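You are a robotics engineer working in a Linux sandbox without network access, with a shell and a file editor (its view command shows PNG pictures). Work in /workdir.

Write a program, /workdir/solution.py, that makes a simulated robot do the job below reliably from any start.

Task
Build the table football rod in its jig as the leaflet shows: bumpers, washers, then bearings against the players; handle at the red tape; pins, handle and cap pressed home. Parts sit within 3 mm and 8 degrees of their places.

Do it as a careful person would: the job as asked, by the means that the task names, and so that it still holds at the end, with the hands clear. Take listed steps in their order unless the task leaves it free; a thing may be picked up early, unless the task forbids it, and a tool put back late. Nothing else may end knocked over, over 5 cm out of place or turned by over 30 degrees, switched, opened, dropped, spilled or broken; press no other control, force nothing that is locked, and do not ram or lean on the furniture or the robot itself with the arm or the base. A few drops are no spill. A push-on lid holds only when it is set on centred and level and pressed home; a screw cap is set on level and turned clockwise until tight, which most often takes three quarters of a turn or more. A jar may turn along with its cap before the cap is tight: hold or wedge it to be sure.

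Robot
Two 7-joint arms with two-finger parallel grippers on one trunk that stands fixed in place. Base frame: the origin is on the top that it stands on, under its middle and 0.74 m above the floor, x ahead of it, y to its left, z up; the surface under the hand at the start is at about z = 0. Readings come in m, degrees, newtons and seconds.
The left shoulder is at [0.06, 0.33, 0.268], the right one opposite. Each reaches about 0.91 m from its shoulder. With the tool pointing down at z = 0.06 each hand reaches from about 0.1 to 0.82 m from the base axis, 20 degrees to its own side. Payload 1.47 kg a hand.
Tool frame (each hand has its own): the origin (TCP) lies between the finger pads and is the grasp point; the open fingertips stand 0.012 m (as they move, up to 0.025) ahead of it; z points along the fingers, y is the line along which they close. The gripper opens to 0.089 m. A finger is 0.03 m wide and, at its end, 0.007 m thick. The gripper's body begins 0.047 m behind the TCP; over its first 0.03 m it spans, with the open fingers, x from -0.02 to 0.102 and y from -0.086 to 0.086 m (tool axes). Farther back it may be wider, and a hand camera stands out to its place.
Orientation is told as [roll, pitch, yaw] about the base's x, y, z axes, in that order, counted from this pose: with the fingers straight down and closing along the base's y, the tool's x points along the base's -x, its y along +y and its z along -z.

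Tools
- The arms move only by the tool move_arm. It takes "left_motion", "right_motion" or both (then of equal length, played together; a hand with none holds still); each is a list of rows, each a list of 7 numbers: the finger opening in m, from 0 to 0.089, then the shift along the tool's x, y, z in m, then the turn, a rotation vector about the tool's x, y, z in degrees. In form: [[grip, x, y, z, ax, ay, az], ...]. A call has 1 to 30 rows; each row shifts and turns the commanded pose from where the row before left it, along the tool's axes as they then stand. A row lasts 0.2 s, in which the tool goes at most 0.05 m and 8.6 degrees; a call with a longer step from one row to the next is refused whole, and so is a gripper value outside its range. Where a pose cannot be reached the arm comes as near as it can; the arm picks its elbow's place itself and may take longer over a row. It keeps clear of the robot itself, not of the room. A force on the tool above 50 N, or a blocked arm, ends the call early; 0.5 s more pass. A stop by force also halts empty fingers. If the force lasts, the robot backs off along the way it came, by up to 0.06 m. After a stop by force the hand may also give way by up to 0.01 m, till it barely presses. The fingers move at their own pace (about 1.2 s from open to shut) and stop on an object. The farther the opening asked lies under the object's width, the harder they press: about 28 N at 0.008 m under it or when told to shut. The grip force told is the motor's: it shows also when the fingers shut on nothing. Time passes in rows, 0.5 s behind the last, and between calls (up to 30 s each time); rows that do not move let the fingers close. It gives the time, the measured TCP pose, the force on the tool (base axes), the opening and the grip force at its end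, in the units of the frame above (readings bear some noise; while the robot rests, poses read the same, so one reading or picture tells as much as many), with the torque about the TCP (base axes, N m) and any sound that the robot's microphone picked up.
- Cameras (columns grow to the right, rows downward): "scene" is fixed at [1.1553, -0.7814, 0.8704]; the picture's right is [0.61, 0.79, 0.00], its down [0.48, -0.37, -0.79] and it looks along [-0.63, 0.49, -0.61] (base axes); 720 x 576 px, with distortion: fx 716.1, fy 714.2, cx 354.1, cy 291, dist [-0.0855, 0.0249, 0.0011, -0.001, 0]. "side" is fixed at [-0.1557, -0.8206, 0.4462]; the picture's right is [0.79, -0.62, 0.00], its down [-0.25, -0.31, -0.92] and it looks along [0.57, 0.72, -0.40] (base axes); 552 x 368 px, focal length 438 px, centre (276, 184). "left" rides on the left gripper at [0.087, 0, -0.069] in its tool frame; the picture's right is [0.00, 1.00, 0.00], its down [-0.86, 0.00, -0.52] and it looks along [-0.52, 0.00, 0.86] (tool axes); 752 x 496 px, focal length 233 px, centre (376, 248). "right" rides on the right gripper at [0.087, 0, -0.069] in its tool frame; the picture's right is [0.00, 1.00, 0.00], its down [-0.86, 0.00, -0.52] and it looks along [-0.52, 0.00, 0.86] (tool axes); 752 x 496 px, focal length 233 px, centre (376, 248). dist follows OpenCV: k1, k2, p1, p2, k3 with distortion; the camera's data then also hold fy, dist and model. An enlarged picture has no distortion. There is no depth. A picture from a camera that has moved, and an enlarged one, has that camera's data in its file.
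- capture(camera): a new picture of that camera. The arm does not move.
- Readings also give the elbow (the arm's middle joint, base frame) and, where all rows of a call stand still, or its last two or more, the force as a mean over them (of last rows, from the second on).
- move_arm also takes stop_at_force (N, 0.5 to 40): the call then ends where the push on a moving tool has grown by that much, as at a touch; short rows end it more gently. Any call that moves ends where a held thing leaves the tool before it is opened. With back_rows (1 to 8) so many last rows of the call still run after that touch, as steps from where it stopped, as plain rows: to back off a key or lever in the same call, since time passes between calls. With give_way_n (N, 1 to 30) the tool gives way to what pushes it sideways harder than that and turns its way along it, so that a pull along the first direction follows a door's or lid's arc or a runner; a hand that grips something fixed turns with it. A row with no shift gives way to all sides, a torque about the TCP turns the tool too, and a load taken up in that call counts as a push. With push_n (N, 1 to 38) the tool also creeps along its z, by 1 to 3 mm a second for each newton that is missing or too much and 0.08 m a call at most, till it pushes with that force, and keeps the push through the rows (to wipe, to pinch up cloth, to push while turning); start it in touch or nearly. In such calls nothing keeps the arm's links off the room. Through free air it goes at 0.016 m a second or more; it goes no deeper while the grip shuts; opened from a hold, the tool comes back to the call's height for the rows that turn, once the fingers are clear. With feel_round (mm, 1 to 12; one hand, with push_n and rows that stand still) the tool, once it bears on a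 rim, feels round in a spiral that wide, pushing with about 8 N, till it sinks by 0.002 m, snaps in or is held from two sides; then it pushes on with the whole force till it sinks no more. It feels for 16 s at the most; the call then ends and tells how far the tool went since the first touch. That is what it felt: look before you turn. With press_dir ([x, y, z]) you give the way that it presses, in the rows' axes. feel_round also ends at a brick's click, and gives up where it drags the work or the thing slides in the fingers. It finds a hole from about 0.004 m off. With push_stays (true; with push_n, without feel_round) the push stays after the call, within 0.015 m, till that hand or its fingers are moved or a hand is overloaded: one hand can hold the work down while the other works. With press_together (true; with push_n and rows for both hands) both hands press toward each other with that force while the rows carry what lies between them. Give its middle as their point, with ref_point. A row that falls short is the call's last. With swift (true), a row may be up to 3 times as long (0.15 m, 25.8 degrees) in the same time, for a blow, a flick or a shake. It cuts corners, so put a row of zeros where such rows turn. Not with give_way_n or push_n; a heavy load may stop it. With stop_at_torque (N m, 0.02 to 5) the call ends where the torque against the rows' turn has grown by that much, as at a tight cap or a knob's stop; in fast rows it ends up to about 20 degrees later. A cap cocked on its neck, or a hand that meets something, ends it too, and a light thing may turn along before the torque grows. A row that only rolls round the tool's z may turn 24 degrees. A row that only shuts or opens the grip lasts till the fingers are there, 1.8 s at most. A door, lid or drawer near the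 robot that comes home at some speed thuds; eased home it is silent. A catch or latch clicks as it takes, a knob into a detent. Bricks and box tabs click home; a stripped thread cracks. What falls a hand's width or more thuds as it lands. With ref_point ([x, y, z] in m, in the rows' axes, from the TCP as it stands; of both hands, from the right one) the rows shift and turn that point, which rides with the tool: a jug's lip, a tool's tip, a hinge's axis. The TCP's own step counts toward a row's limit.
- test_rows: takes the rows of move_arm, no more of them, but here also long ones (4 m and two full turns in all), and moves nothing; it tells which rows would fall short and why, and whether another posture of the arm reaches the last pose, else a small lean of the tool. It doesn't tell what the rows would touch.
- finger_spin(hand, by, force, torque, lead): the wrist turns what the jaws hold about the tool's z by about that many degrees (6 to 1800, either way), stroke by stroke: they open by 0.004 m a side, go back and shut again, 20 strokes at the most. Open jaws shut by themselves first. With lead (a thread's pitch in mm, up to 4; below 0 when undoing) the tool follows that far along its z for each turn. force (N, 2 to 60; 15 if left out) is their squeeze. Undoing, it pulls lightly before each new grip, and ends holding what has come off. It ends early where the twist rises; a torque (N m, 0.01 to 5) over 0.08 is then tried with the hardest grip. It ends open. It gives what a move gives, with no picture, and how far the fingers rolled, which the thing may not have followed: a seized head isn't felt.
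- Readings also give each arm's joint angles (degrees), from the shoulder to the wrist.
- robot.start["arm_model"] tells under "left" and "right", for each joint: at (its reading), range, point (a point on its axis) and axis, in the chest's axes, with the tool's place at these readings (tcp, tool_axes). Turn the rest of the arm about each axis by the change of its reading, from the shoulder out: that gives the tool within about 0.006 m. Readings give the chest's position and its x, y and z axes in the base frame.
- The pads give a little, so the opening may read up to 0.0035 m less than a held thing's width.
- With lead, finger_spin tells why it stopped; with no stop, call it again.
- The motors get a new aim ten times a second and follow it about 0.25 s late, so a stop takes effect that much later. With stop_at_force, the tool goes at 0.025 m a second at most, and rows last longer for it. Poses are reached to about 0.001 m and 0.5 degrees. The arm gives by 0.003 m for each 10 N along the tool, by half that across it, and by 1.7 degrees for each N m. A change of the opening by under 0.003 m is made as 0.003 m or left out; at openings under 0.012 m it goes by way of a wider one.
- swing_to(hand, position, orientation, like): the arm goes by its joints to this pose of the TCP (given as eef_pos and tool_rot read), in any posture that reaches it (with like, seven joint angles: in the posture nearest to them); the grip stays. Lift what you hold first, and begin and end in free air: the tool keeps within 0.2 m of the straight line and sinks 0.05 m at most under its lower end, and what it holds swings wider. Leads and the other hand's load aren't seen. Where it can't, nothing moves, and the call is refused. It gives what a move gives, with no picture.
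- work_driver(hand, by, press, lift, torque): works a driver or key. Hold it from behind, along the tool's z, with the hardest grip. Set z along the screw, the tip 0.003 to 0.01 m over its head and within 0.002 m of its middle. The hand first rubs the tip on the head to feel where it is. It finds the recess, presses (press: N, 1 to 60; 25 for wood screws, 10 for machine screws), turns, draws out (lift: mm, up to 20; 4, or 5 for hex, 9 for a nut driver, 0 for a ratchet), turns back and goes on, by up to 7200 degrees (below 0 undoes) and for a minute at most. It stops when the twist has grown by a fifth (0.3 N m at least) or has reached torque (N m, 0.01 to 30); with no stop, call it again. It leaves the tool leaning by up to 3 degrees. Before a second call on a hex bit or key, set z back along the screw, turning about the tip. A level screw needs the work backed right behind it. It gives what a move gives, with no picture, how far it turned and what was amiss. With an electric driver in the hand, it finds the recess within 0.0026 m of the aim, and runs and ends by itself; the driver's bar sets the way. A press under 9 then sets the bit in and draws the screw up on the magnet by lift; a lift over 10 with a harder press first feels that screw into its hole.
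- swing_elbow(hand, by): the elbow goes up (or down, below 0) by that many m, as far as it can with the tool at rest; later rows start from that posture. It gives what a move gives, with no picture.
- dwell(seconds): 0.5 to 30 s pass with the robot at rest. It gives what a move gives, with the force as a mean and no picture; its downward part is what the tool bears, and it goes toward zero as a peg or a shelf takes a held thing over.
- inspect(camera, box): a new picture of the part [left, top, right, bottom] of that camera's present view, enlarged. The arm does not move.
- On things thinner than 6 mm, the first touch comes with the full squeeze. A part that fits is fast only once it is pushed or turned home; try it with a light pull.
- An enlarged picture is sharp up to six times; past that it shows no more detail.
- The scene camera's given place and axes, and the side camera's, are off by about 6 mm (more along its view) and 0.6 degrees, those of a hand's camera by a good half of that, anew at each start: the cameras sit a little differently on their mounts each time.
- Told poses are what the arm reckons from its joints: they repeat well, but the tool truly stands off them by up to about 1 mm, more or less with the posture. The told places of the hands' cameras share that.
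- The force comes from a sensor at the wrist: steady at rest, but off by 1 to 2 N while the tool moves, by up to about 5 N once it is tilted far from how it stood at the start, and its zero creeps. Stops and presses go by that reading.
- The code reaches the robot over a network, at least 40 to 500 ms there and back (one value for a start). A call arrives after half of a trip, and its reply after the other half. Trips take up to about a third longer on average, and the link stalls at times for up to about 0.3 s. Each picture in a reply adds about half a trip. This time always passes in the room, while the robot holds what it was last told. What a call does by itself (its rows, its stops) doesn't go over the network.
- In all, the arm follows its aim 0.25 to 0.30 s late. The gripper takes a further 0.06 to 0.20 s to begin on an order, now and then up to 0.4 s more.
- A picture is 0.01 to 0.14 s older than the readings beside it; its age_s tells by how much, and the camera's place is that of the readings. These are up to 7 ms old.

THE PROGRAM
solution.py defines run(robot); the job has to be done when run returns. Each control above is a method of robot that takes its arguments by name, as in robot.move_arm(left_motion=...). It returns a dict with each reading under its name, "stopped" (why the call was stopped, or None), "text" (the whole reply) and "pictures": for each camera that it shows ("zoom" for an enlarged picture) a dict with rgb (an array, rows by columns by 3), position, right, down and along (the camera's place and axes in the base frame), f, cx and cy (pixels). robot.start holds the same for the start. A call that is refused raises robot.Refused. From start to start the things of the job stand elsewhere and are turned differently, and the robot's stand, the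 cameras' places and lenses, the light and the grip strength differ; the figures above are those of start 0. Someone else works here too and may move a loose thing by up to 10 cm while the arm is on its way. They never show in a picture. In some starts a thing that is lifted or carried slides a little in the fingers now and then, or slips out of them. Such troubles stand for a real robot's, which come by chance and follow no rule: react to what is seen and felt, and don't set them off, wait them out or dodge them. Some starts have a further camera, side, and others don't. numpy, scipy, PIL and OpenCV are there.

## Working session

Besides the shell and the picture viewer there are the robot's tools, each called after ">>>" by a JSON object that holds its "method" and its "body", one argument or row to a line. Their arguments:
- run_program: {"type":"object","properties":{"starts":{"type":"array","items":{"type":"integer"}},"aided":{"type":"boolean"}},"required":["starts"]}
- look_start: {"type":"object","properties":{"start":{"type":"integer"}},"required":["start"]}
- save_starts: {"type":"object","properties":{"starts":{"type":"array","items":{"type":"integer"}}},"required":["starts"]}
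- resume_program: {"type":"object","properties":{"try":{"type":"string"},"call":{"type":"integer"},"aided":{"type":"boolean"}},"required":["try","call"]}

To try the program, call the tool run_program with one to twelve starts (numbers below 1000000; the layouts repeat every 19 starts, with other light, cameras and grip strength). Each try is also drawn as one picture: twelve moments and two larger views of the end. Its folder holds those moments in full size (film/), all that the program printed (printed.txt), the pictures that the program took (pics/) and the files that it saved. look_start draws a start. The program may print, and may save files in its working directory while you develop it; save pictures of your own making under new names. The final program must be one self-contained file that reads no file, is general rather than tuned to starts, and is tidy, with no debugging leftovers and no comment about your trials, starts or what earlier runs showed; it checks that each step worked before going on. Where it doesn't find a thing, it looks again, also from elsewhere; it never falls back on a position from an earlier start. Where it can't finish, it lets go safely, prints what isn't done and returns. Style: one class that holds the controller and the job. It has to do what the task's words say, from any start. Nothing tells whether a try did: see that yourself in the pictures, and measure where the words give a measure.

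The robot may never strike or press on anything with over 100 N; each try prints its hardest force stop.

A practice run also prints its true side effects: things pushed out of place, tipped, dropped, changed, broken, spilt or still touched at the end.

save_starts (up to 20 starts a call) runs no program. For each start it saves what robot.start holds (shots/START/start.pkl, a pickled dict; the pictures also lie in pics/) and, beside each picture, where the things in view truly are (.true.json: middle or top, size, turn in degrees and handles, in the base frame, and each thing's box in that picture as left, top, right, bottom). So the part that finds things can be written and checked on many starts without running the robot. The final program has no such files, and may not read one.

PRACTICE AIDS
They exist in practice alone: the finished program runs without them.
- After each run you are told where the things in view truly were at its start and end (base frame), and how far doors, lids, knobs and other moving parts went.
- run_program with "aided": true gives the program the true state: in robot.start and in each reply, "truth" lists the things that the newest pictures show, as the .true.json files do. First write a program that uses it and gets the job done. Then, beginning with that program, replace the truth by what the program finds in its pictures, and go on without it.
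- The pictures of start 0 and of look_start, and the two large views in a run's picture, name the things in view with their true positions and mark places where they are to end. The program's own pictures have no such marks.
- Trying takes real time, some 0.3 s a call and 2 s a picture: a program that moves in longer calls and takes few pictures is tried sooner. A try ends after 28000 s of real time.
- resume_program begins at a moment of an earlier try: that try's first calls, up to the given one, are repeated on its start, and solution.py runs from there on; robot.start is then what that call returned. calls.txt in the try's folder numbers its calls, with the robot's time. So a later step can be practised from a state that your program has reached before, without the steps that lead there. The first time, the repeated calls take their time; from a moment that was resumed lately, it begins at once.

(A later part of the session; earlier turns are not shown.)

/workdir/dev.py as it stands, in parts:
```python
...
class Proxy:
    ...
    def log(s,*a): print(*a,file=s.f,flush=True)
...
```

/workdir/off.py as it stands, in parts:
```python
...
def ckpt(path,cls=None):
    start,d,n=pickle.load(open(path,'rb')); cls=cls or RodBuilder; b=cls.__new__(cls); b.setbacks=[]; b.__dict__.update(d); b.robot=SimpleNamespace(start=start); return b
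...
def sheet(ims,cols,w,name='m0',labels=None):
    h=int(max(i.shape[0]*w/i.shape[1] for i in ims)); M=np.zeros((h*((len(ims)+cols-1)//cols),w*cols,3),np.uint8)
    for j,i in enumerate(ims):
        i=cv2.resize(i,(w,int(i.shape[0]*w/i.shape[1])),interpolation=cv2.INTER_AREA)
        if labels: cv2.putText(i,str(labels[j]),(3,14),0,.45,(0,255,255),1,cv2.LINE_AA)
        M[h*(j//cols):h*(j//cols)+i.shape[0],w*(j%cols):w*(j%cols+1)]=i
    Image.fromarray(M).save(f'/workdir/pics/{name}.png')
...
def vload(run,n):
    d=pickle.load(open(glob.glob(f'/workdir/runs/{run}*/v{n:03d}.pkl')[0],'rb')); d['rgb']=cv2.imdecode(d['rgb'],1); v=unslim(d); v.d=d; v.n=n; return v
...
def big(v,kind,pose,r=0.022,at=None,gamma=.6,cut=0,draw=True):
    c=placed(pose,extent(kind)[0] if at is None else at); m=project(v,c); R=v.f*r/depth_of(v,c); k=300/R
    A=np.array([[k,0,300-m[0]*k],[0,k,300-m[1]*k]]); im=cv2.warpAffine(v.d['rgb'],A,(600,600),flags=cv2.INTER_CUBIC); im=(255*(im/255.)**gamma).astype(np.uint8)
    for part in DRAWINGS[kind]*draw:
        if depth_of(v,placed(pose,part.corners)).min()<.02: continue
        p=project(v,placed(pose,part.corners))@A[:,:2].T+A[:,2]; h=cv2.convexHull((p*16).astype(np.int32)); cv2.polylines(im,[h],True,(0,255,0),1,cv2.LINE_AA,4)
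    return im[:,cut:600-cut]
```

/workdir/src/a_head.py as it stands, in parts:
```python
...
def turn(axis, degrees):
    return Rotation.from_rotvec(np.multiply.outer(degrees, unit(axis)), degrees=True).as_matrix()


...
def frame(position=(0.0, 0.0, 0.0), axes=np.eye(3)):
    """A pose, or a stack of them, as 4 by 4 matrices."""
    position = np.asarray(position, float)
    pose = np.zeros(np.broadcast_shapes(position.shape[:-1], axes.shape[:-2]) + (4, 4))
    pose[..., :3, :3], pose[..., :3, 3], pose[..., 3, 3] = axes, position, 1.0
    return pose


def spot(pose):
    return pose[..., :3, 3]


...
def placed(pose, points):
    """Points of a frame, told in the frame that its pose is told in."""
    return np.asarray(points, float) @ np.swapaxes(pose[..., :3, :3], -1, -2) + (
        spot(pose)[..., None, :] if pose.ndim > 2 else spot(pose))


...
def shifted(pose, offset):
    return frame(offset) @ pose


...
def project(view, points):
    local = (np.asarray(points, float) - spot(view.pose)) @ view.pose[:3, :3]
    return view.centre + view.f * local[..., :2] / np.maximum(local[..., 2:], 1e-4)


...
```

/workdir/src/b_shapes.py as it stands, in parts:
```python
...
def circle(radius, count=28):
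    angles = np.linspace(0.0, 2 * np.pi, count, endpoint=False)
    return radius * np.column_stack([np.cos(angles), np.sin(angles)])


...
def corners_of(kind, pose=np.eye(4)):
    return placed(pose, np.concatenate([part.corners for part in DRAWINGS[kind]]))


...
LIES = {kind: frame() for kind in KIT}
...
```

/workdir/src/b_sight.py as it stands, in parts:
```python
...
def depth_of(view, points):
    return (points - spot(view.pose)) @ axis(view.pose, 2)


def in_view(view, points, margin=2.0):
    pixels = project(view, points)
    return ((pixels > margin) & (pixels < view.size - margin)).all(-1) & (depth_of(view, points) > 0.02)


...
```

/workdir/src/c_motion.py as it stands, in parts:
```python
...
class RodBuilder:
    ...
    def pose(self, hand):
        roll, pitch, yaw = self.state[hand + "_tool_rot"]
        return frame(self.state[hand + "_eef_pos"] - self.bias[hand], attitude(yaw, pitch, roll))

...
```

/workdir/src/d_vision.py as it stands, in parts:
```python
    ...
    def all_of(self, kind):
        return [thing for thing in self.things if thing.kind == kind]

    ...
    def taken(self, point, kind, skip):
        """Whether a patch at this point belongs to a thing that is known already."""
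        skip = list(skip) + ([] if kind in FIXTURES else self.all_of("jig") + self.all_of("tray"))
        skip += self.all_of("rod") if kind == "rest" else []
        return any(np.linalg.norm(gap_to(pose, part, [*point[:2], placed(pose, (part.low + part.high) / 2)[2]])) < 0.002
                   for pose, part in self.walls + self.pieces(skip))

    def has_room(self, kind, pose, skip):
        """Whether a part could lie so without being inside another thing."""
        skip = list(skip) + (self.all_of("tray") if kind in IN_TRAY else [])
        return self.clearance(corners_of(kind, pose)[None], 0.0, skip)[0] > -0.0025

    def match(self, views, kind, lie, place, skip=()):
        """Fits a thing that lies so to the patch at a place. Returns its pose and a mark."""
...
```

>>> {"method": "run_program", "body": {
  "starts": [272,275,282,267,271,269]
}}

```text
start 272: the program ran to its end; ended at 686 s after 494 calls; force stops 0; side effects: none; picture: runs/057_start272/film.png
truly, at the start (base frame, m): football player middle [0.454, 0.263, 0.013], turned -86.0 degrees; player chest middle [0.252, 0.312, 0.007], turned 95.0 degrees; football player middle [0.43, 0.324, 0.013], turned -89.0 degrees; player chest middle [0.295, 0.222, 0.007], turned 18.0 degrees; football player middle [0.306, 0.421, 0.013], turned -85.0 degrees; player chest middle [0.439, 0.184, 0.007], turned -92.0 degrees; player rod middle [0.188, -0.02, 0.022], turned 90.0 degrees; rod bumper middle [0.405, -0.22, 0.019], turned 90.0 degrees; rod bumper middle [0.473, -0.22, 0.019], turned 90.0 degrees; rod washer middle [0.405, -0.268, 0.021], turned 90.0 degrees; rod washer middle [0.473, -0.268, 0.021], turned 90.0 degrees; rod bearing middle [0.405, -0.316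, 0.025], turned -126.0 degrees; rod bearing middle [0.473, -0.316, 0.025], turned -126.0 degrees; end cap middle [0.473, -0.389, 0.017], turned -90.0 degrees; push pin middle [0.387, -0.101, 0.004], turned 69.0 degrees; push pin middle [0.29, -0.337, 0.004], turned -90.0 degrees
truly, at the end (base frame, m): football player middle [0.295, -0.019, 0.043], turned -90.0 degrees; player chest middle [0.252, 0.312, 0.007], turned 95.0 degrees; football player middle [0.295, -0.19, 0.043], turned -90.0 degrees; player chest middle [0.44, 0.04, 0.007], turned 90.0 degrees; football player middle [0.295, 0.15, 0.043], turned -90.0 degrees; player chest middle [0.494, 0.149, 0.007], turned -98.0 degrees; player rod middle [0.309, -0.02, 0.046], turned 0.0 degrees; rod bumper middle [0.405, -0.22, 0.019], turned 90.0 degrees; rod bumper middle [0.473, -0.22, 0.019], turned 90.0 degrees; rod washer middle [0.405, -0.268, 0.021], turned 90.0 degrees; rod washer middle [0.473, -0.268, 0.021], turned 90.0 degrees; rod bearing middle [0.405, -0.316, 0.025], turned -126.0 degrees; rod bearing middle [0.473, -0.316, 0.025], turned -126.0 degrees; end cap middle [0.473, -0.389, 0.017], turned -90.0 degrees; push pin middle [0.417, 0.117, 0.004], turned 27.0 degrees; push pin middle [0.29, -0.337, 0.004], turned -90.0 degrees
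rod again
Stopped: the chest was not found again. Not done: chest 1, chest 2, chest 3, pin 1, pin 2, pin 3, bumpers, washers, bearings, handle and cap, last look

start 275: the program ran to its end; ended at 2566 s after 1342 calls; force stops 0; side effects: none; picture: runs/057_start275/film.png
truly, at the start (base frame, m): football player middle [0.463, 0.2, 0.013], turned -94.0 degrees; player chest middle [0.438, 0.132, 0.007], turned -47.0 degrees; football player middle [0.396, 0.267, 0.013], turned -85.0 degrees; player chest middle [0.238, 0.167, 0.007], turned 88.0 degrees; football player middle [0.371, 0.34, 0.013], turned -88.0 degrees; player chest middle [0.433, 0.026, 0.007], turned 60.0 degrees; player rod middle [0.188, -0.07, 0.022], turned 90.0 degrees; rod bumper middle [0.405, -0.27, 0.019], turned 90.0 degrees; rod bumper middle [0.473, -0.27, 0.019], turned 90.0 degrees; rod washer middle [0.405, -0.318, 0.021], turned 90.0 degrees; rod washer middle [0.473, -0.318, 0.021], turned 90.0 degrees; rod bearing middle [0.405, -0.366, 0.025], turned -126.0 degrees; rod bearing middle [0.473, -0.366, 0.025], turned -126.0 degrees; end cap middle [0.473, -0.439, 0.017], turned -90.0 degrees; push pin middle [0.378, -0.072, 0.004], turned 98.0 degrees; push pin middle [0.368, -0.312, 0.008], turned 156.0 degrees
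truly, at the end (base frame, m): football player middle [0.296, -0.07, 0.043], turned -90.0 degrees; player chest middle [0.309, -0.239, 0.053], turned 90.0 degrees; football player middle [0.295, -0.24, 0.043], turned -90.0 degrees; player chest middle [0.311, 0.1, 0.053], turned 90.0 degrees; football player middle [0.297, 0.1, 0.043], turned -90.0 degrees; player chest middle [0.31, -0.07, 0.053], turned -91.0 degrees; player rod middle [0.31, -0.07, 0.046], turned 0.0 degrees; rod bumper middle [0.405, -0.27, 0.019], turned 90.0 degrees; rod bumper middle [0.473, -0.27, 0.019], turned 90.0 degrees; rod washer middle [0.405, -0.318, 0.021], turned 90.0 degrees; rod washer middle [0.473, -0.318, 0.021], turned 90.0 degrees; rod bearing middle [0.405, -0.366, 0.025], turned -126.0 degrees; rod bearing middle [0.473, -0.366, 0.025], turned -126.0 degrees; end cap middle [0.473, -0.439, 0.017], turned -90.0 degrees; push pin middle [0.377, -0.071, 0.004], turned 97.0 degrees; push pin middle [0.31, -0.07, 0.051], turned 45.0 degrees
Stopped: the pin was not found again. Not done: pin 3, bumpers, washers, bearings, handle and cap, last look

start 282: the program ran to its end; ended at 1973 s after 1225 calls; force stops 0; side effects: none; picture: runs/057_start282/film.png
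truly, at the start (base frame, m): football player middle [0.412, 0.203, 0.013], turned 90.0 degrees; player chest middle [0.295, 0.187, 0.007], turned -29.0 degrees; football player middle [0.401, 0.28, 0.013], turned -97.0 degrees; player chest middle [0.414, -0.025, 0.007], turned 17.0 degrees; football player middle [0.406, 0.356, 0.013], turned -94.0 degrees; player chest middle [0.528, 0.197, 0.007], turned -154.0 degrees; player rod middle [0.188, -0.07, 0.022], turned 90.0 degrees; rod bumper middle [0.405, -0.27, 0.019], turned 90.0 degrees; rod bumper middle [0.473, -0.27, 0.019], turned 90.0 degrees; rod washer middle [0.405, -0.318, 0.021], turned 90.0 degrees; rod washer middle [0.473, -0.318, 0.021], turned 90.0 degrees; rod bearing middle [0.405, -0.366, 0.025], turned -126.0 degrees; rod bearing middle [0.473, -0.366, 0.025], turned -126.0 degrees; end cap middle [0.473, -0.439, 0.017], turned -90.0 degrees; push pin middle [0.383, -0.109, 0.004], turned 88.0 degrees; push pin middle [0.418, 0.039, 0.004], turned 138.0 degrees
truly, at the end (base frame, m): football player middle [0.296, -0.07, 0.043], turned -90.0 degrees; player chest middle [0.309, 0.099, 0.053], turned -90.0 degrees; football player middle [0.296, -0.24, 0.043], turned -90.0 degrees; player chest middle [0.31, -0.071, 0.053], turned 90.0 degrees; football player middle [0.295, 0.099, 0.043], turned -90.0 degrees; player chest middle [0.31, -0.24, 0.053], turned -90.0 degrees; player rod middle [0.31, -0.071, 0.045], turned 0.0 degrees; rod bumper middle [0.31, -0.272, 0.045], turned 0.0 degrees; rod bumper middle [0.309, 0.13, 0.045], turned 0.0 degrees; rod washer middle [0.31, -0.285, 0.045], turned 0.0 degrees; rod washer middle [0.309, 0.144, 0.045], turned 0.0 degrees; rod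 bearing middle [0.309, 0.16, 0.045], turned 0.0 degrees; rod bearing middle [0.31, -0.302, 0.045], turned 0.0 degrees; end cap middle [0.309, 0.364, 0.045], turned -180.0 degrees; push pin middle [0.309, 0.099, 0.052], turned 44.0 degrees; push pin middle [0.31, -0.07, 0.052], turned 44.0 degrees
rod again
All parts are on their seats and pressed, but 4 of 5 push fits were heard to snap.

start 267: the program ran to its end; ended at 1982 s after 1329 calls; force stops 0; side effects: none; picture: runs/057_start267/film.png
truly, at the start (base frame, m): football player middle [0.438, 0.199, 0.013], turned -93.0 degrees; player chest middle [0.303, 0.251, 0.007], turned 52.0 degrees; football player middle [0.43, 0.268, 0.013], turned -97.0 degrees; player chest middle [0.119, -0.03, 0.007], turned -13.0 degrees; football player middle [0.413, 0.335, 0.013], turned 90.0 degrees; player chest middle [0.449, -0.074, 0.007], turned -114.0 degrees; player rod middle [0.188, -0.07, 0.022], turned 90.0 degrees; rod bumper middle [0.405, -0.27, 0.019], turned 90.0 degrees; rod bumper middle [0.473, -0.27, 0.019], turned 90.0 degrees; rod washer middle [0.405, -0.318, 0.021], turned 90.0 degrees; rod washer middle [0.473, -0.318, 0.021], turned 90.0 degrees; rod bearing middle [0.405, -0.366, 0.025], turned -126.0 degrees; rod bearing middle [0.473, -0.366, 0.025], turned -126.0 degrees; end cap middle [0.473, -0.439, 0.017], turned -90.0 degrees; push pin middle [0.402, -0.01, 0.004], turned 129.0 degrees; push pin middle [0.222, -0.249, 0.004], turned -77.0 degrees
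truly, at the end (base frame, m): football player middle [0.296, -0.07, 0.043], turned -90.0 degrees; player chest middle [0.31, -0.24, 0.053], turned 90.0 degrees; football player middle [0.296, -0.241, 0.043], turned -90.0 degrees; player chest middle [0.31, -0.07, 0.053], turned -90.0 degrees; football player middle [0.296, 0.1, 0.043], turned -90.0 degrees; player chest middle [0.31, 0.099, 0.053], turned 90.0 degrees; player rod middle [0.31, -0.071, 0.045], turned 0.0 degrees; rod bumper middle [0.31, -0.272, 0.045], turned 0.0 degrees; rod bumper middle [0.31, 0.131, 0.045], turned 0.0 degrees; rod washer middle [0.31, -0.286, 0.045], turned 0.0 degrees; rod washer middle [0.31, 0.144, 0.045], turned -180.0 degrees; rod bearing middle [0.31, -0.302, 0.045], turned 0.0 degrees; rod bearing middle [0.31, 0.161, 0.045], turned 0.0 degrees; end cap middle [0.31, 0.364, 0.045], turned -180.0 degrees; push pin middle [0.31, -0.241, 0.052], turned 45.0 degrees; push pin middle [0.31, 0.1, 0.052], turned -62.0 degrees
rod again
chest 1 again
All parts are on their seats and pressed, but 4 of 5 push fits were heard to snap.

start 271: the program ran to its end; ended at 2030 s after 1434 calls; force stops 0; side effects: none; picture: runs/057_start271/film.png
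truly, at the start (base frame, m): football player middle [0.421, 0.15, 0.013], turned -90.0 degrees; player chest middle [0.587, 0.168, 0.007], turned 146.0 degrees; football player middle [0.386, 0.216, 0.013], turned -84.0 degrees; player chest middle [0.422, -0.002, 0.007], turned -139.0 degrees; football player middle [0.309, 0.324, 0.013], turned -72.0 degrees; player chest middle [0.421, -0.087, 0.007], turned -37.0 degrees; player rod middle [0.188, -0.12, 0.022], turned 90.0 degrees; rod bumper middle [0.405, -0.32, 0.019], turned 90.0 degrees; rod bumper middle [0.473, -0.32, 0.019], turned 90.0 degrees; rod washer middle [0.405, -0.368, 0.021], turned 90.0 degrees; rod washer middle [0.473, -0.368, 0.021], turned 90.0 degrees; rod bearing middle [0.405, -0.416, 0.025], turned -126.0 degrees; rod bearing middle [0.473, -0.416, 0.025], turned -126.0 degrees; end cap middle [0.473, -0.489, 0.017], turned -90.0 degrees; push pin middle [0.316, 0.103, 0.004], turned -7.0 degrees; push pin middle [0.083, -0.087, 0.004], turned -34.0 degrees
truly, at the end (base frame, m): football player middle [0.296, -0.291, 0.043], turned -90.0 degrees; player chest middle [0.309, 0.049, 0.053], turned -90.0 degrees; football player middle [0.296, -0.121, 0.043], turned -90.0 degrees; player chest middle [0.31, -0.291, 0.053], turned 90.0 degrees; football player middle [0.295, 0.049, 0.043], turned -90.0 degrees; player chest middle [0.31, -0.121, 0.053], turned 90.0 degrees; player rod middle [0.31, -0.121, 0.045], turned 0.0 degrees; rod bumper middle [0.31, -0.323, 0.045], turned 0.0 degrees; rod bumper middle [0.309, 0.08, 0.045], turned 0.0 degrees; rod washer middle [0.31, -0.336, 0.045], turned 0.0 degrees; rod washer middle [0.309, 0.094, 0.045], turned 0.0 degrees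; rod bearing middle [0.309, 0.11, 0.045], turned 0.0 degrees; rod bearing middle [0.31, -0.353, 0.045], turned 0.0 degrees; end cap middle [0.309, 0.313, 0.045], turned 0.0 degrees; push pin middle [0.31, -0.121, 0.052], turned 49.0 degrees; push pin middle [0.309, 0.049, 0.051], turned -60.0 degrees
player 3 Lost
rod again
chest 1 again
chest 1 again
chest 1 again
chest 2 again
pin 3 Lost
All parts are on their seats and pressed, but 4 of 5 push fits were heard to snap.

start 269: the program ran to its end; ended at 1975 s after 1259 calls; force stops 0; side effects: none; picture: runs/057_start269/film.png
truly, at the start (base frame, m): football player middle [0.475, 0.2, 0.013], turned -107.0 degrees; player chest middle [0.405, 0.127, 0.007], turned -94.0 degrees; football player middle [0.375, 0.283, 0.013], turned -82.0 degrees; player chest middle [0.461, -0.121, 0.007], turned -74.0 degrees; football player middle [0.361, 0.359, 0.013], turned 95.0 degrees; player chest middle [0.424, 0.04, 0.007], turned 0.0 degrees; player rod middle [0.188, -0.07, 0.022], turned 90.0 degrees; rod bumper middle [0.405, -0.27, 0.019], turned 90.0 degrees; rod bumper middle [0.473, -0.27, 0.019], turned 90.0 degrees; rod washer middle [0.405, -0.318, 0.021], turned 90.0 degrees; rod washer middle [0.473, -0.318, 0.021], turned 90.0 degrees; rod bearing middle [0.405, -0.366, 0.025], turned -126.0 degrees; rod bearing middle [0.473, -0.366, 0.025], turned -126.0 degrees; end cap middle [0.473, -0.439, 0.017], turned -90.0 degrees; push pin middle [0.106, 0.036, 0.004], turned 129.0 degrees; push pin middle [0.484, -0.232, 0.004], turned -34.0 degrees
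truly, at the end (base frame, m): football player middle [0.296, -0.071, 0.043], turned -90.0 degrees; player chest middle [0.311, -0.24, 0.053], turned 90.0 degrees; football player middle [0.297, -0.241, 0.043], turned -90.0 degrees; player chest middle [0.31, -0.07, 0.053], turned -90.0 degrees; football player middle [0.295, 0.099, 0.043], turned -90.0 degrees; player chest middle [0.309, 0.099, 0.053], turned 90.0 degrees; player rod middle [0.31, -0.071, 0.045], turned 0.0 degrees; rod bumper middle [0.31, -0.272, 0.045], turned 0.0 degrees; rod bumper middle [0.309, 0.13, 0.045], turned -180.0 degrees; rod washer middle [0.311, -0.286, 0.045], turned 0.0 degrees; rod washer middle [0.309, 0.144, 0.045], turned 0.0 degrees; rod bearing middle [0.309, 0.16, 0.045], turned 0.0 degrees; rod bearing middle [0.311, -0.302, 0.045], turned 0.0 degrees; end cap middle [0.308, 0.364, 0.045], turned -180.0 degrees; push pin middle [0.31, -0.071, 0.052], turned 15.0 degrees; push pin middle [0.309, 0.099, 0.051], turned -60.0 degrees
rod again
chest 1 again
All parts are on their seats and pressed, but 4 of 5 push fits were heard to snap.
```

```bash
cd /workdir; cat c.sh; for r in 272 275; do echo == $r; grep -n "STEP\|PLAN\|SHOVE\|FOUND\|DETECT" runs/057_start$r/log.txt | sed -n '16,$p' | cut -c1-130 | tail -45; done
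```

```text
#!/bin/bash
# c.sh RUN FROM TO : compact log between two patterns
sed -n "/$2/,/$3/p" /workdir/runs/$1*/log.txt | grep -v 'inspect\|pic [0-9]' | sed -e 's/play<//; s/move_all<//; s/move<//; s/shift<//; s/stops so far.*//; s/stopped in row \([0-9]*\) ([a-z]* hand): the force on the tool changed.*/r\1/; s/{.stop_at_force.: \([0-9.]*\)}/<\1N>/; s/<logged//; s/<insist//g; s/, /,/g; s/-0\.0\([],]\)/0\1/g; s/\([[,]\)0\.0\([],]\)/\10\2/g; s/^\([0-9]*\) [0-9]*s /\1 /' | cut -c1-${W:-150}
== 272
100:  PLAN chest 3 right via [440.  40.   0.] 1.02 w40 dem0.15
143:  PLAN pin 3 right via [406. 120.   6.] 0.15 w8 dem0.59
155:  DETECT pin [([382, -113, 6], 68, 0.58)]
161:  FOUND pin 3 [ 381. -113.    6.] -> [ 382. -113.    6.] 
162:  PLAN pin 3 left via [420. 106.   6.] 0.16 w8 dem0.71
216:STEP room for the players True snaps 0
218:  PLAN player 1 left direct 0.79 w40 dem0.00
219:  PLAN player 2 left direct 0.95 w40 dem0.00
220:  PLAN player 3 left direct 0.94 w40 dem0.00
272:STEP player 1 True snaps 0
274:  PLAN player 1 left direct 0.79 w40 dem0.00
275:  PLAN player 3 left direct 0.95 w40 dem0.00
320:STEP player 2 True snaps 0
322:  PLAN player 1 left direct 0.79 w40 dem0.00
368:STEP player 3 True snaps 0
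370:STEP room at the ends True snaps 0
372:STEP room for the rod True snaps 0
467:STEP rod False snaps 0
532:STEP rod True snaps 0
534:  PLAN chest 1 left direct 1.20 w30 dem0.00
535:  PLAN chest 2 right direct 1.04 w30 dem0.00
536:  PLAN chest 3 left direct 1.20 w30 dem0.00
549:  DETECT chest []
575:  DETECT chest []
614:  DETECT chest []
709:  DETECT chest []
== 275
1099:  DETECT pin [([380, -85, 6], 98, 0.53)]
1105:  FOUND pin 3 [380. -84.   6.] -> [380. -85.   6.] 
1106:  PLAN pin 3 right via [386. 220.   6.] -0.02 w8 dem0.62
1111:  DETECT pin [([380, -85, 6], 98, 0.51)]
1117:  FOUND pin 3 [380. -85.   6.] -> [380. -84.   6.] 
1118:  SHOVE pin 3 right [ 1. 31.  0.] 0.30
1132:  DETECT pin [([380, -85, 6], 99, 0.49)]
1138:  FOUND pin 3 [380. -84.   6.] -> [380. -84.   6.] 
1139:  PLAN pin 3 right via [386. 220.   6.] -0.02 w8 dem0.62
1144:  DETECT pin [([223, -61, 6], -4, 0.86)]
1175:  DETECT pin [([380, -84, 6], 98, 0.61), ([52, -14, 6], 101, 0.31)]
1185:  FOUND pin 3 [380. -84.   6.] -> [380. -84.   6.] 
1186:  SHOVE pin 3 right [ 1. 31.  0.] 0.18
1201:  DETECT pin [([218, -61, 6], -4, 0.8)]
1233:  DETECT pin [([379, -84, 6], 98, 0.61), ([236, 145, 6], 127, 0.49)]
1243:  FOUND pin 3 [380. -84.   6.] -> [379. -84.   6.] 
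1244:STEP room for the rod True snaps 0
1342:STEP rod True snaps 0
1344:  PLAN chest 1 left direct 1.20 w30 dem0.00
1345:  PLAN chest 2 left direct 1.20 w30 dem0.00
1346:  PLAN chest 3 right via [140.   0.   0.] 0.78 w40 dem0.10
1392:STEP chest 1 True snaps 0
1394:  PLAN chest 2 left direct 1.20 w30 dem0.00
1395:  PLAN chest 3 right via [140.   0.   0.] 0.78 w40 dem0.10
1434:STEP chest 2 True snaps 0
1436:  PLAN chest 3 right via [140.   0.   0.] 0.78 w40 dem0.10
1476:  PLAN chest 3 left direct 1.20 w30 dem0.00
1518:STEP chest 3 True snaps 0
1520:  PLAN pin 1 right via [140. -14.   6.] 1.20 w12 dem0.00
1521:  PLAN pin 2 left via [426.   0.   6.] 0.59 w8 dem0.43
1522:  PLAN pin 3 right via [133. -13.   6.] -0.00 w8 dem0.55
1563:  PLAN pin 1 left direct 1.20 w12 dem0.00
1564:  PLAN pin 2 left via [426.   0.   6.] 0.59 w8 dem0.43
1565:  PLAN pin 3 right via [426.   0.   6.] -0.00 w8 dem0.55
1655:STEP pin 1 True snaps 1
1657:  PLAN pin 2 right via [426.   0.   6.] 0.50 w8 dem0.49
1658:  PLAN pin 3 right via [133. -13.   6.] -0.00 w8 dem0.55
1700:  PLAN pin 2 left direct 1.16 w12 dem0.03
1701:  PLAN pin 3 right via [133. -13.   6.] -0.00 w8 dem0.55
1782:STEP pin 2 True snaps 2
1784:  PLAN pin 3 right via [133. -13.   6.] -0.00 w8 dem0.55
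1789:  DETECT pin [([218, -59, 6], -3, 0.85)]
1820:  DETECT pin [([379, -84, 6], 97, 0.61), ([51, -18, 6], 97, 0.31)]
1875:  DETECT pin [([379, -84, 6], 97, 0.62), ([52, -13, 6], 103, 0.29)]
1970:  DETECT pin [([379, -84, 6], 98, 0.45)]
```

```bash
cd /workdir && sed -n 537,552p runs/057_start272/log.txt | cut -c1-170; cat > t20.py <<'E'
from off import *
run='057_start272'; b=ckpt(f'runs/{run}/ck_chest_1.pkl'); p=frame([.494,.149,0],turn(Z,-8))
import re
ns=[int(x) for x in re.findall(r'pic (\d+)',''.join(open(f'runs/{run}/log.txt').readlines()[537:]))]
vs=[vload(run,n) for n in ns]; vs=[v for v in vs if in_view(v,spot(p),10)]; print([v.n for v in vs])
t=b.all_of('chest')[0]; print([(x.name,spot(x.pose).round(3)) for x in b.all_of('chest')+b.all_of('leaflet')])
print(b.taken(spot(p),'chest',[t]),b.has_room('chest',p,[t]),b.match(vs,'chest',LIES['chest'],spot(p)+Z*.01,[t]))
sheet([big(v,'chest',p,.06,gamma=.9) for v in vs[:8]],4,350)
E
python t20.py
```

```text
369 541s play<set_grip<pick<fetch<fit_chest  L p[311.4, -236.3, 145.9] r[0.0, -2.8, -89.9] F[0.2, 0.4, -0.6] w49.9/0   
370 544s swing<travel<pick<fetch<fit_chest  L p[364.5, 41.2, 120.8] r[1.4, -0.4, -135.3] F[0.3, 0.2, -0.4] w49.9/0 q[45, -1, -2, 138, 1, 42, 88]  
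371 546s swing<travel<pick<fetch<fit_chest  L p[439.1, 184.4, 84.1] r[0.1, -0.1, 178.7] F[0.4, 0.3, -0.4] w49.9/0 q[32, 2, -12, 141, 1, 37, 19]  
372 547s play<travel<pick<fetch<fit_chest  L p[439.1, 184.1, 84.1] r[0.0, -0.1, 178.8] F[0.3, 0.2, -0.3] w49.9/0   
373 inspect left enlarge<enlarge<snap<look_at<pick
   pic 46
   fit chest v[46] m0.01 [438.2, 184.1, 0.0] h-1.5 d [-0.0, 0.0, 0.0] [0.0, 0.0, -0.0]
   fit chest v[46] m0.01 [445.8, 188.4, 0.0] h-9.5 d [0.0, -0.0, 0.0] [0.0, 0.0, -0.0]
374 549s swing<travel<visit<overlook<<lambda>  L p[368.4, 183.2, 195.0] r[0.3, 12.2, -179.7] F[0.5, 0.2, -0.7] w49.9/0 q[28, -32, 0, 155, -8, 46, 33]  
375 550s play<travel<visit<overlook<<lambda>  L p[368.4, 183.2, 195.0] r[0.3, 12.1, -179.8] F[0.4, 0.1, -0.6] w49.9/0   
376 inspect left enlarge<enlarge<snap<overlook<<lambda>
   pic 47
  DETECT chest []
377 553s swing<travel<survey<find_again<find_again  L p[421.1, 250.5, 301.1] r[0.0, 12.0, -179.9] F[0.4, 0.1, -0.7] w49.9/0 q[14, -31, 0, 137, -3, 62, 15]  
378 554s play<travel<survey<find_again<find_again  L p[420.9, 250.1, 300.7] r[-0.1, 12.0, -179.9] F[0.4, 0.0, -0.8] w49.9/0   
379 556s swing<travel<survey<find_again<find_again  R p[355.5, -479.1, 285.3] r[1.3, 5.7, 150.2] F[-1.5, 0.6, -0.6] w29.1/0 q[-26, -34, 0, 139, -2, 69, 5]  
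[47, 49, 50, 56, 57, 58, 61, 62, 78, 79, 80, 81]
[('chest 1', array([0.438, 0.184, 0.   ])), ('chest 2', array([0.25 , 0.312, 0.   ])), ('chest 3', array([0.44, 0.04, 0.  ])), ('leaflet 1', array([ 0.506, -0.02 ,  0.   ]))]
False False (array([[-0.9916, -0.1292,  0.    ,  0.4933],
       [ 0.1292, -0.9916,  0.    ,  0.1496],
       [ 0.    ,  0.    ,  1.    , -0.    ],
       [ 0.    ,  0.    ,  0.    ,  1.    ]]), 0.5465538977753132)
```

View /workdir/pics/m0.png

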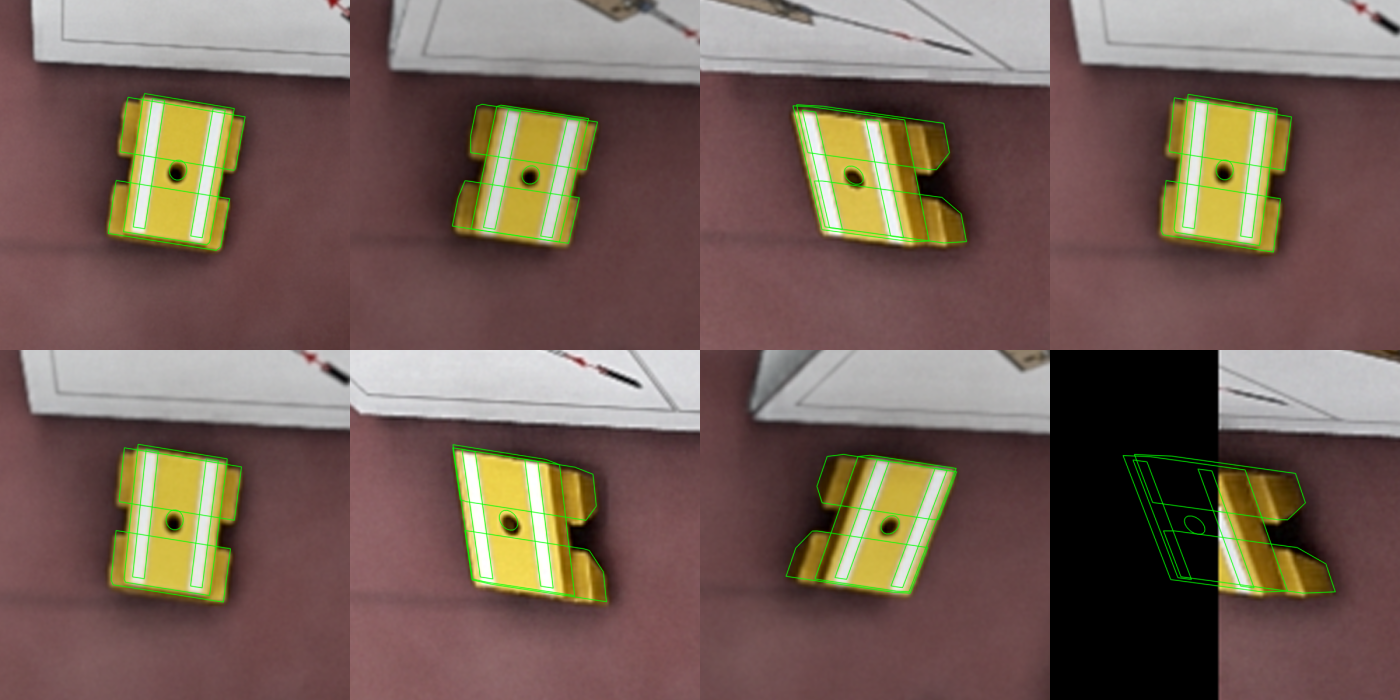

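```bash
cd /workdir && cat > t20.py <<'E'
from off import *
run='057_start272'; b=ckpt(f'runs/{run}/ck_chest_1.pkl'); t=b.all_of('leaflet')[0]; print(t.pose)
ims=[]
for n in (1,2,3,4,7,8,61,62):
    v=vload(run,n)
    if n<21: v.pose=shifted(v.pose@b.mount_error[v.hand],-b.bias[v.hand])
    im=v.d['rgb'].copy(); C=corners_of('leaflet',t.pose)
    for i,j in ((0,1),(0,2),(1,3),(2,3),(0,4),(1,5),(2,4),(3,5)):
        P=np.linspace(C[i],C[j],60); P=P[depth_of(v,P)>.03]
        for q in project(v,P): cv2.circle(im,tuple(q.round().astype(int)),2,(0,255,0),-1)
    ims.append(im)
sheet(ims,4,400)
E
python t20.py
```

```text
[[ 1.     -0.0031  0.      0.5064]
 [ 0.0031  1.      0.     -0.0199]
 [ 0.      0.      1.      0.    ]
 [ 0.      0.      0.      1.    ]]
```

View /workdir/pics/m0.png

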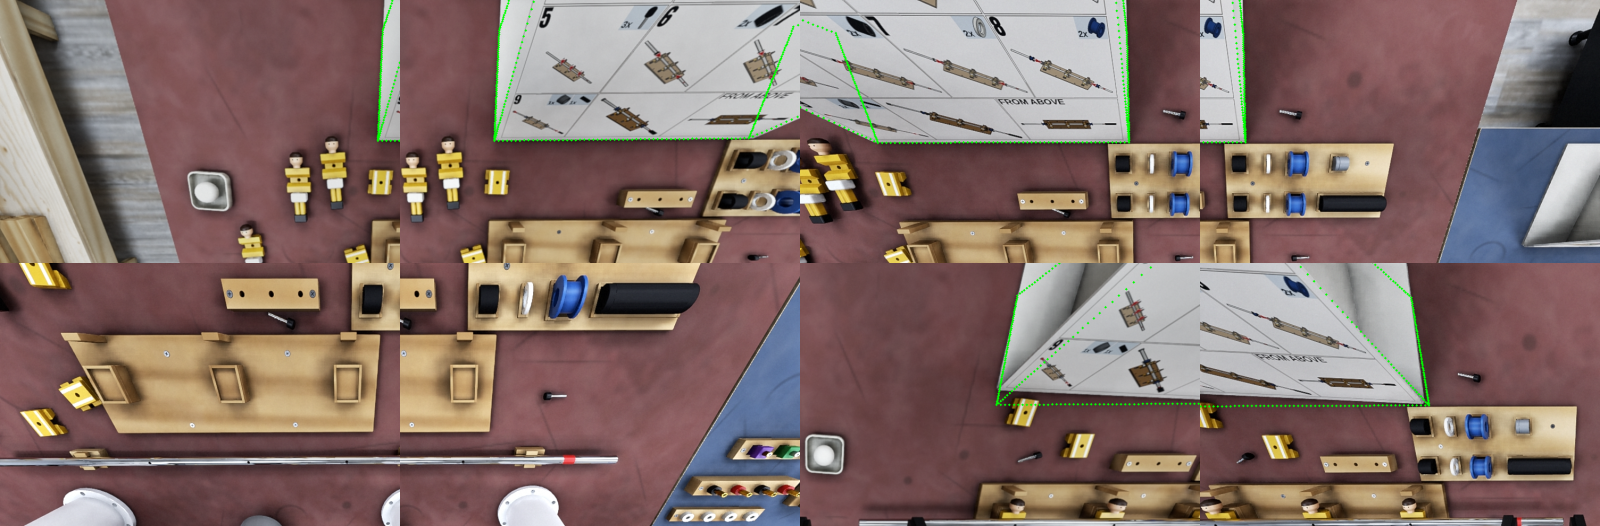

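```bash
cd /workdir && cat > t20.py <<'E'
from off import *
run='057_start272'; b=ckpt(f'runs/{run}/ck_chest_1.pkl'); t=b.all_of('leaflet')[0]
ims=[];L=[]
for n in range(1,60):
    v=vload(run,n)
    if n<21: v.pose=shifted(v.pose@b.mount_error[v.hand],-b.bias[v.hand])
    P=placed(t.pose,np.linspace([0,-.21,0],[0,.21,0],43)); k=in_view(v,P,5)
    if k[15:].sum()<2: continue
    im=v.d['rgb'].copy()
    for q in project(v,P[k]): cv2.circle(im,tuple(q.round().astype(int)),3,(0,255,0),-1)
    ims.append(im);L.append(n)
print(L); sheet(ims[2:14],4,380,labels=L[2:14])
E
python t20.py
```

```text
[1, 2, 3, 22, 24, 31, 47, 48, 49, 50, 56, 57, 58, 59]
```

View /workdir/pics/m0.png

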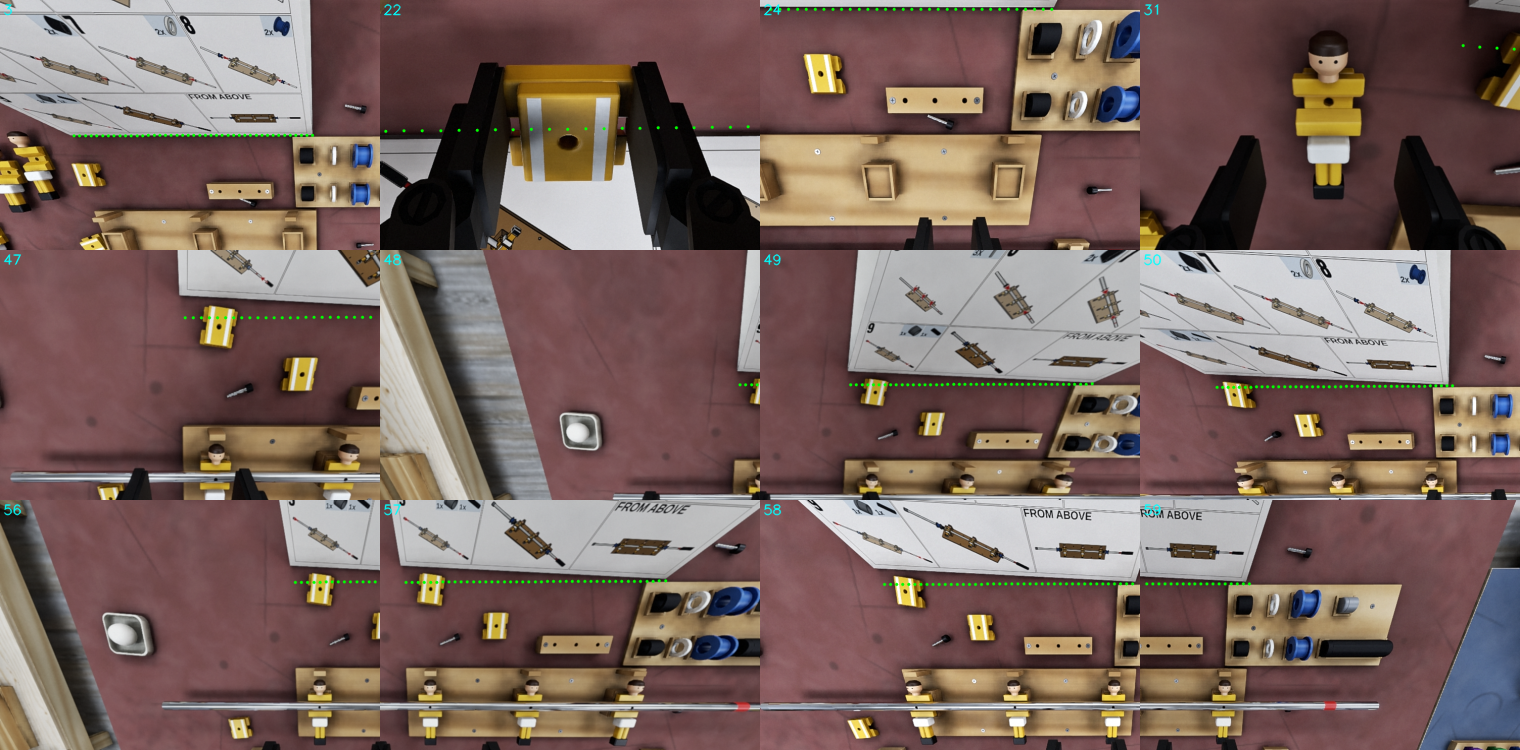

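```bash
cd /workdir && sed -n 100,216p runs/057_start272/log.txt | grep -v 'inspect\|   fit\|settle' | sed -e 's/play<//; s/move_all<//; s/move<//; s/shift<//; s/, /,/g; s/<fetch.*room//; s/<fetch//' | cut -c1-150 | head -70
```

```text
  PLAN chest 3 right via [440.  40.   0.] 1.02 w40 dem0.15
64 92s set_grip<pick  R p[295.2,-22.9,112.5] r[-0.1,22.0,-90.0] F[-0.2,-0.4,0.5] w60.1/0   
65 94s swing<travel<pick  R p[299.4,120.6,116.1] r[-3.2,13.3,-79.5] F[0.2,-0.4,0.0] w60.1/0 q[58,12,1,125,18,37,-56]  
66 96s swing<travel<pick  R p[290.5,229.1,75.7] r[-0.1,0.1,-72.5] F[-0.2,0.1,0.2] w60.1/0 q[66,36,2,93,-1,51,-39]  
67 96s travel<pick  R p[290.5,228.9,75.7] r[0.0,0.1,-72.5] F[-0.2,0.0,0.1] w60.1/0   
   pic 21
70 99s pick {'stop_at_force': 4.0} R p[292.0,229.1,43.2] r[0.0,0.1,-72.5] F[-0.3,0.2,0.2] w60.1/0   
78 108s pick {'stop_at_force': 4.0} R p[292.1,229.6,25.3] r[0.0,0.1,-72.5] F[-0.4,0.1,0.3] w60.1/0   
80 111s set_grip<pick  R p[292.1,229.6,25.4] r[0.0,0.1,-72.5] F[-0.4,0.3,0.2] w40.0/21   
81 112s pick  R p[292.0,229.5,37.8] r[0.0,0.1,-72.5] F[-0.3,0.0,-0.1] w40.0/22   
82 113s pick  R p[291.5,229.5,75.6] r[-0.1,0.1,-72.5] F[-0.5,-0.1,0.0] w40.0/22   
83 115s swing<travel<put_down  R p[292.9,18.0,120.4] r[0.0,-0.2,-36.0] F[-0.3,0.1,0.1] w40.0/22 q[55,0,2,137,0,44,-88]  
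84 117s swing<travel<put_down  R p[431.6,39.6,75.3] r[0.2,-0.3,0.0] F[-0.3,0.0,0.0] w40.0/22 q[44,22,1,116,-1,42,-135]  
85 118s travel<put_down  R p[431.3,39.4,75.5] r[0.2,-0.3,0.0] F[-0.5,0.0,0.0] w40.0/23   
   pic 22
  INHAND chest ok [ 0.4 -0.5  0.2] 0.3
94 127s feel_down {'stop_at_force': 2.0} R p[431.1,40.5,25.7] r[-0.2,-0.2,-0.1] F[-0.3,0.3,0.4] w40.0/22  STOP stopped in row 10 (right hand): the for
   above 0.1
95 128s set_grip<release<put_down  R p[431.1,40.5,25.7] r[-0.2,-0.2,-0.1] F[-0.5,0.1,0.1] w52.4/0   
96 129s release  R p[430.8,40.2,41.1] r[-0.2,-0.2,0.0] F[-0.5,0.1,0.0] w52.4/0   
97 130s release  R p[431.3,40.2,75.3] r[-0.2,-0.2,-0.1] F[-0.6,-0.1,0.0] w52.4/0   
  PLAN pin 3 right via [406. 120.   6.] 0.15 w8 dem0.59
98 150s set_grip<pick  R p[431.6,40.5,75.6] r[-0.2,-0.2,-0.1] F[-0.5,-0.2,0.0] w24.5/0   
99 154s swing<travel<pick  R p[383.1,-114.0,84.9] r[-0.3,-26.1,170.2] F[-0.5,0.4,-0.7] w24.5/0 q[26,13,-1,125,17,64,25]  
100 155s travel<pick  R p[383.2,-113.9,84.9] r[-0.3,-26.1,170.3] F[-0.5,0.5,-0.6] w24.5/0   
   pic 23
102 157s swing<travel<visit<overlook<<lambda>  R p[310.0,-114.4,194.9] r[0.0,11.9,-179.9] F[-0.1,0.0,0.0] w24.5/0 q[44,-32,2,155,-10,50,51]  
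103 158s travel<visit<overlook<<lambda>  R p[310.0,-114.3,194.8] r[0.0,11.9,-179.8] F[-0.7,0.1,0.2] w24.5/0   
   pic 24
  DETECT pin [([382,-113,6],68,0.58)]
105 161s swing<travel<visit<overlook<find_again  R p[310.7,-114.1,111.2] r[0.1,12.1,180.0] F[-0.4,0.0,0.3] w24.5/0 q[40,-21,4,162,-14,31,55]  
106 161s travel<visit<overlook<find_again  R p[310.8,-113.8,111.3] r[0.1,12.1,180.0] F[-0.7,-0.1,0.2] w24.5/0   
   pic 25
  FOUND pin 3 [ 381. -113.    6.] -> [ 382. -113.    6.] 
  PLAN pin 3 left via [420. 106.   6.] 0.16 w8 dem0.71
108 169s swing<travel<park<pick  R p[390.8,-311.1,161.4] r[3.8,8.6,158.7] F[0.0,-0.2,0.2] w24.5/0 q[5,-27,2,156,-9,46,34]  
109 171s swing<travel<park<pick  R p[330.4,-500.9,215.0] r[4.0,3.7,138.4] F[-0.5,0.2,-0.1] w24.5/0 q[-31,-32,1,149,-5,60,14]  
110 172s swing<travel<park<pick  R p[179.0,-600.4,270.5] r[-0.2,0.2,120.0] F[-0.5,-0.2,-0.3] w24.5/0 q[-67,-36,0,142,0,74,-6]  
111 173s travel<park<pick  R p[179.1,-600.3,270.7] r[0.0,0.1,120.1] F[-0.7,0.1,0.1] w24.5/0   
112 175s set_grip<pick  L p[179.8,600.1,269.9] r[0.2,0.0,-119.8] F[0.2,0.2,0.1] w27.9/0   
113 176s swing<travel<pick  L p[180.3,600.3,310.4] r[0.2,0.1,-119.8] F[0.3,0.1,-0.2] w27.9/0 q[-66,-36,0,135,0,81,-6]  
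114 178s swing<travel<pick  L p[412.2,493.6,292.0] r[8.9,0.7,159.5] F[-0.1,0.1,0.0] w27.9/0 q[-28,-12,0,118,6,80,-51]  
115 180s swing<travel<pick  L p[524.5,208.2,229.3] r[11.9,12.7,80.9] F[-0.3,0.2,0.2] w27.9/0 q[7,11,1,102,12,79,-95]  
116 182s swing<travel<pick  L p[386.2,-112.5,126.1] r[-0.1,26.0,0.5] F[-0.1,0.4,0.1] w27.9/0 q[46,35,0,85,19,79,-140]  
117 184s swing<travel<pick  L p[385.5,-113.3,85.3] r[-0.1,26.0,0.5] F[-0.1,0.4,0.2] w27.9/0 q[46,38,1,87,19,74,-141]  
118 185s travel<pick  L p[385.7,-113.2,85.3] r[-0.1,26.0,0.5] F[-0.1,0.3,0.2] w27.9/0   
   pic 26
125 191s pick {'stop_at_force': 4.0} L p[385.7,-112.2,53.0] r[0.0,26.0,4.6] F[0.0,0.2,0.1] w27.9/0   
133 200s pick {'stop_at_force': 4.0} L p[384.9,-112.3,35.4] r[0.0,26.0,4.6] F[0.0,0.3,0.3] w27.9/0   
141 207s set_grip<pick  L p[385.3,-112.0,35.6] r[-0.1,26.0,4.6] F[-0.2,0.1,1.2] w8.7/28   
142 208s pick  L p[385.3,-112.6,47.4] r[-0.1,26.0,4.6] F[-0.1,0.2,0.1] w8.7/28   
143 210s pick  L p[385.0,-112.3,85.4] r[0.0,26.0,4.6] F[-0.2,0.3,0.2] w8.7/28   
144 212s swing<travel<put_down  L p[423.1,105.5,85.1] r[0.1,26.2,23.8] F[-0.4,0.1,0.3] w8.7/27 q[22,17,1,120,21,63,-146]  
145 213s travel<put_down  L p[422.3,107.0,85.0] r[0.1,26.2,23.8] F[-0.4,0.3,0.2] w8.7/27   
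   pic 27
  INHAND pin ok [-2.  -0.1 -5.8] 21.9
149 218s feel_down {'stop_at_force': 2.0} L p[427.7,107.8,35.1] r[-0.7,47.7,23.2] F[0.2,-0.1,1.5] w8.7/28  STOP stopped in row 9 (left hand): the forc
   above 4.7
150 220s set_grip<release<put_down  L p[428.0,108.2,36.4] r[-0.5,47.9,23.3] F[-0.7,0.1,0.1] w20.5/0   the left wrist leant on something,up to 7 N
151 221s release  L p[426.6,108.9,50.3] r[-0.2,48.1,23.5] F[-0.7,0.3,0.1] w20.5/0   the left wrist leant on something,up to 7 N
152 221s release  L p[426.7,108.6,85.6] r[-0.3,48.0,23.5] F[-0.7,0.4,0.1] w20.5/0   
STEP room for the players True snaps 0
```

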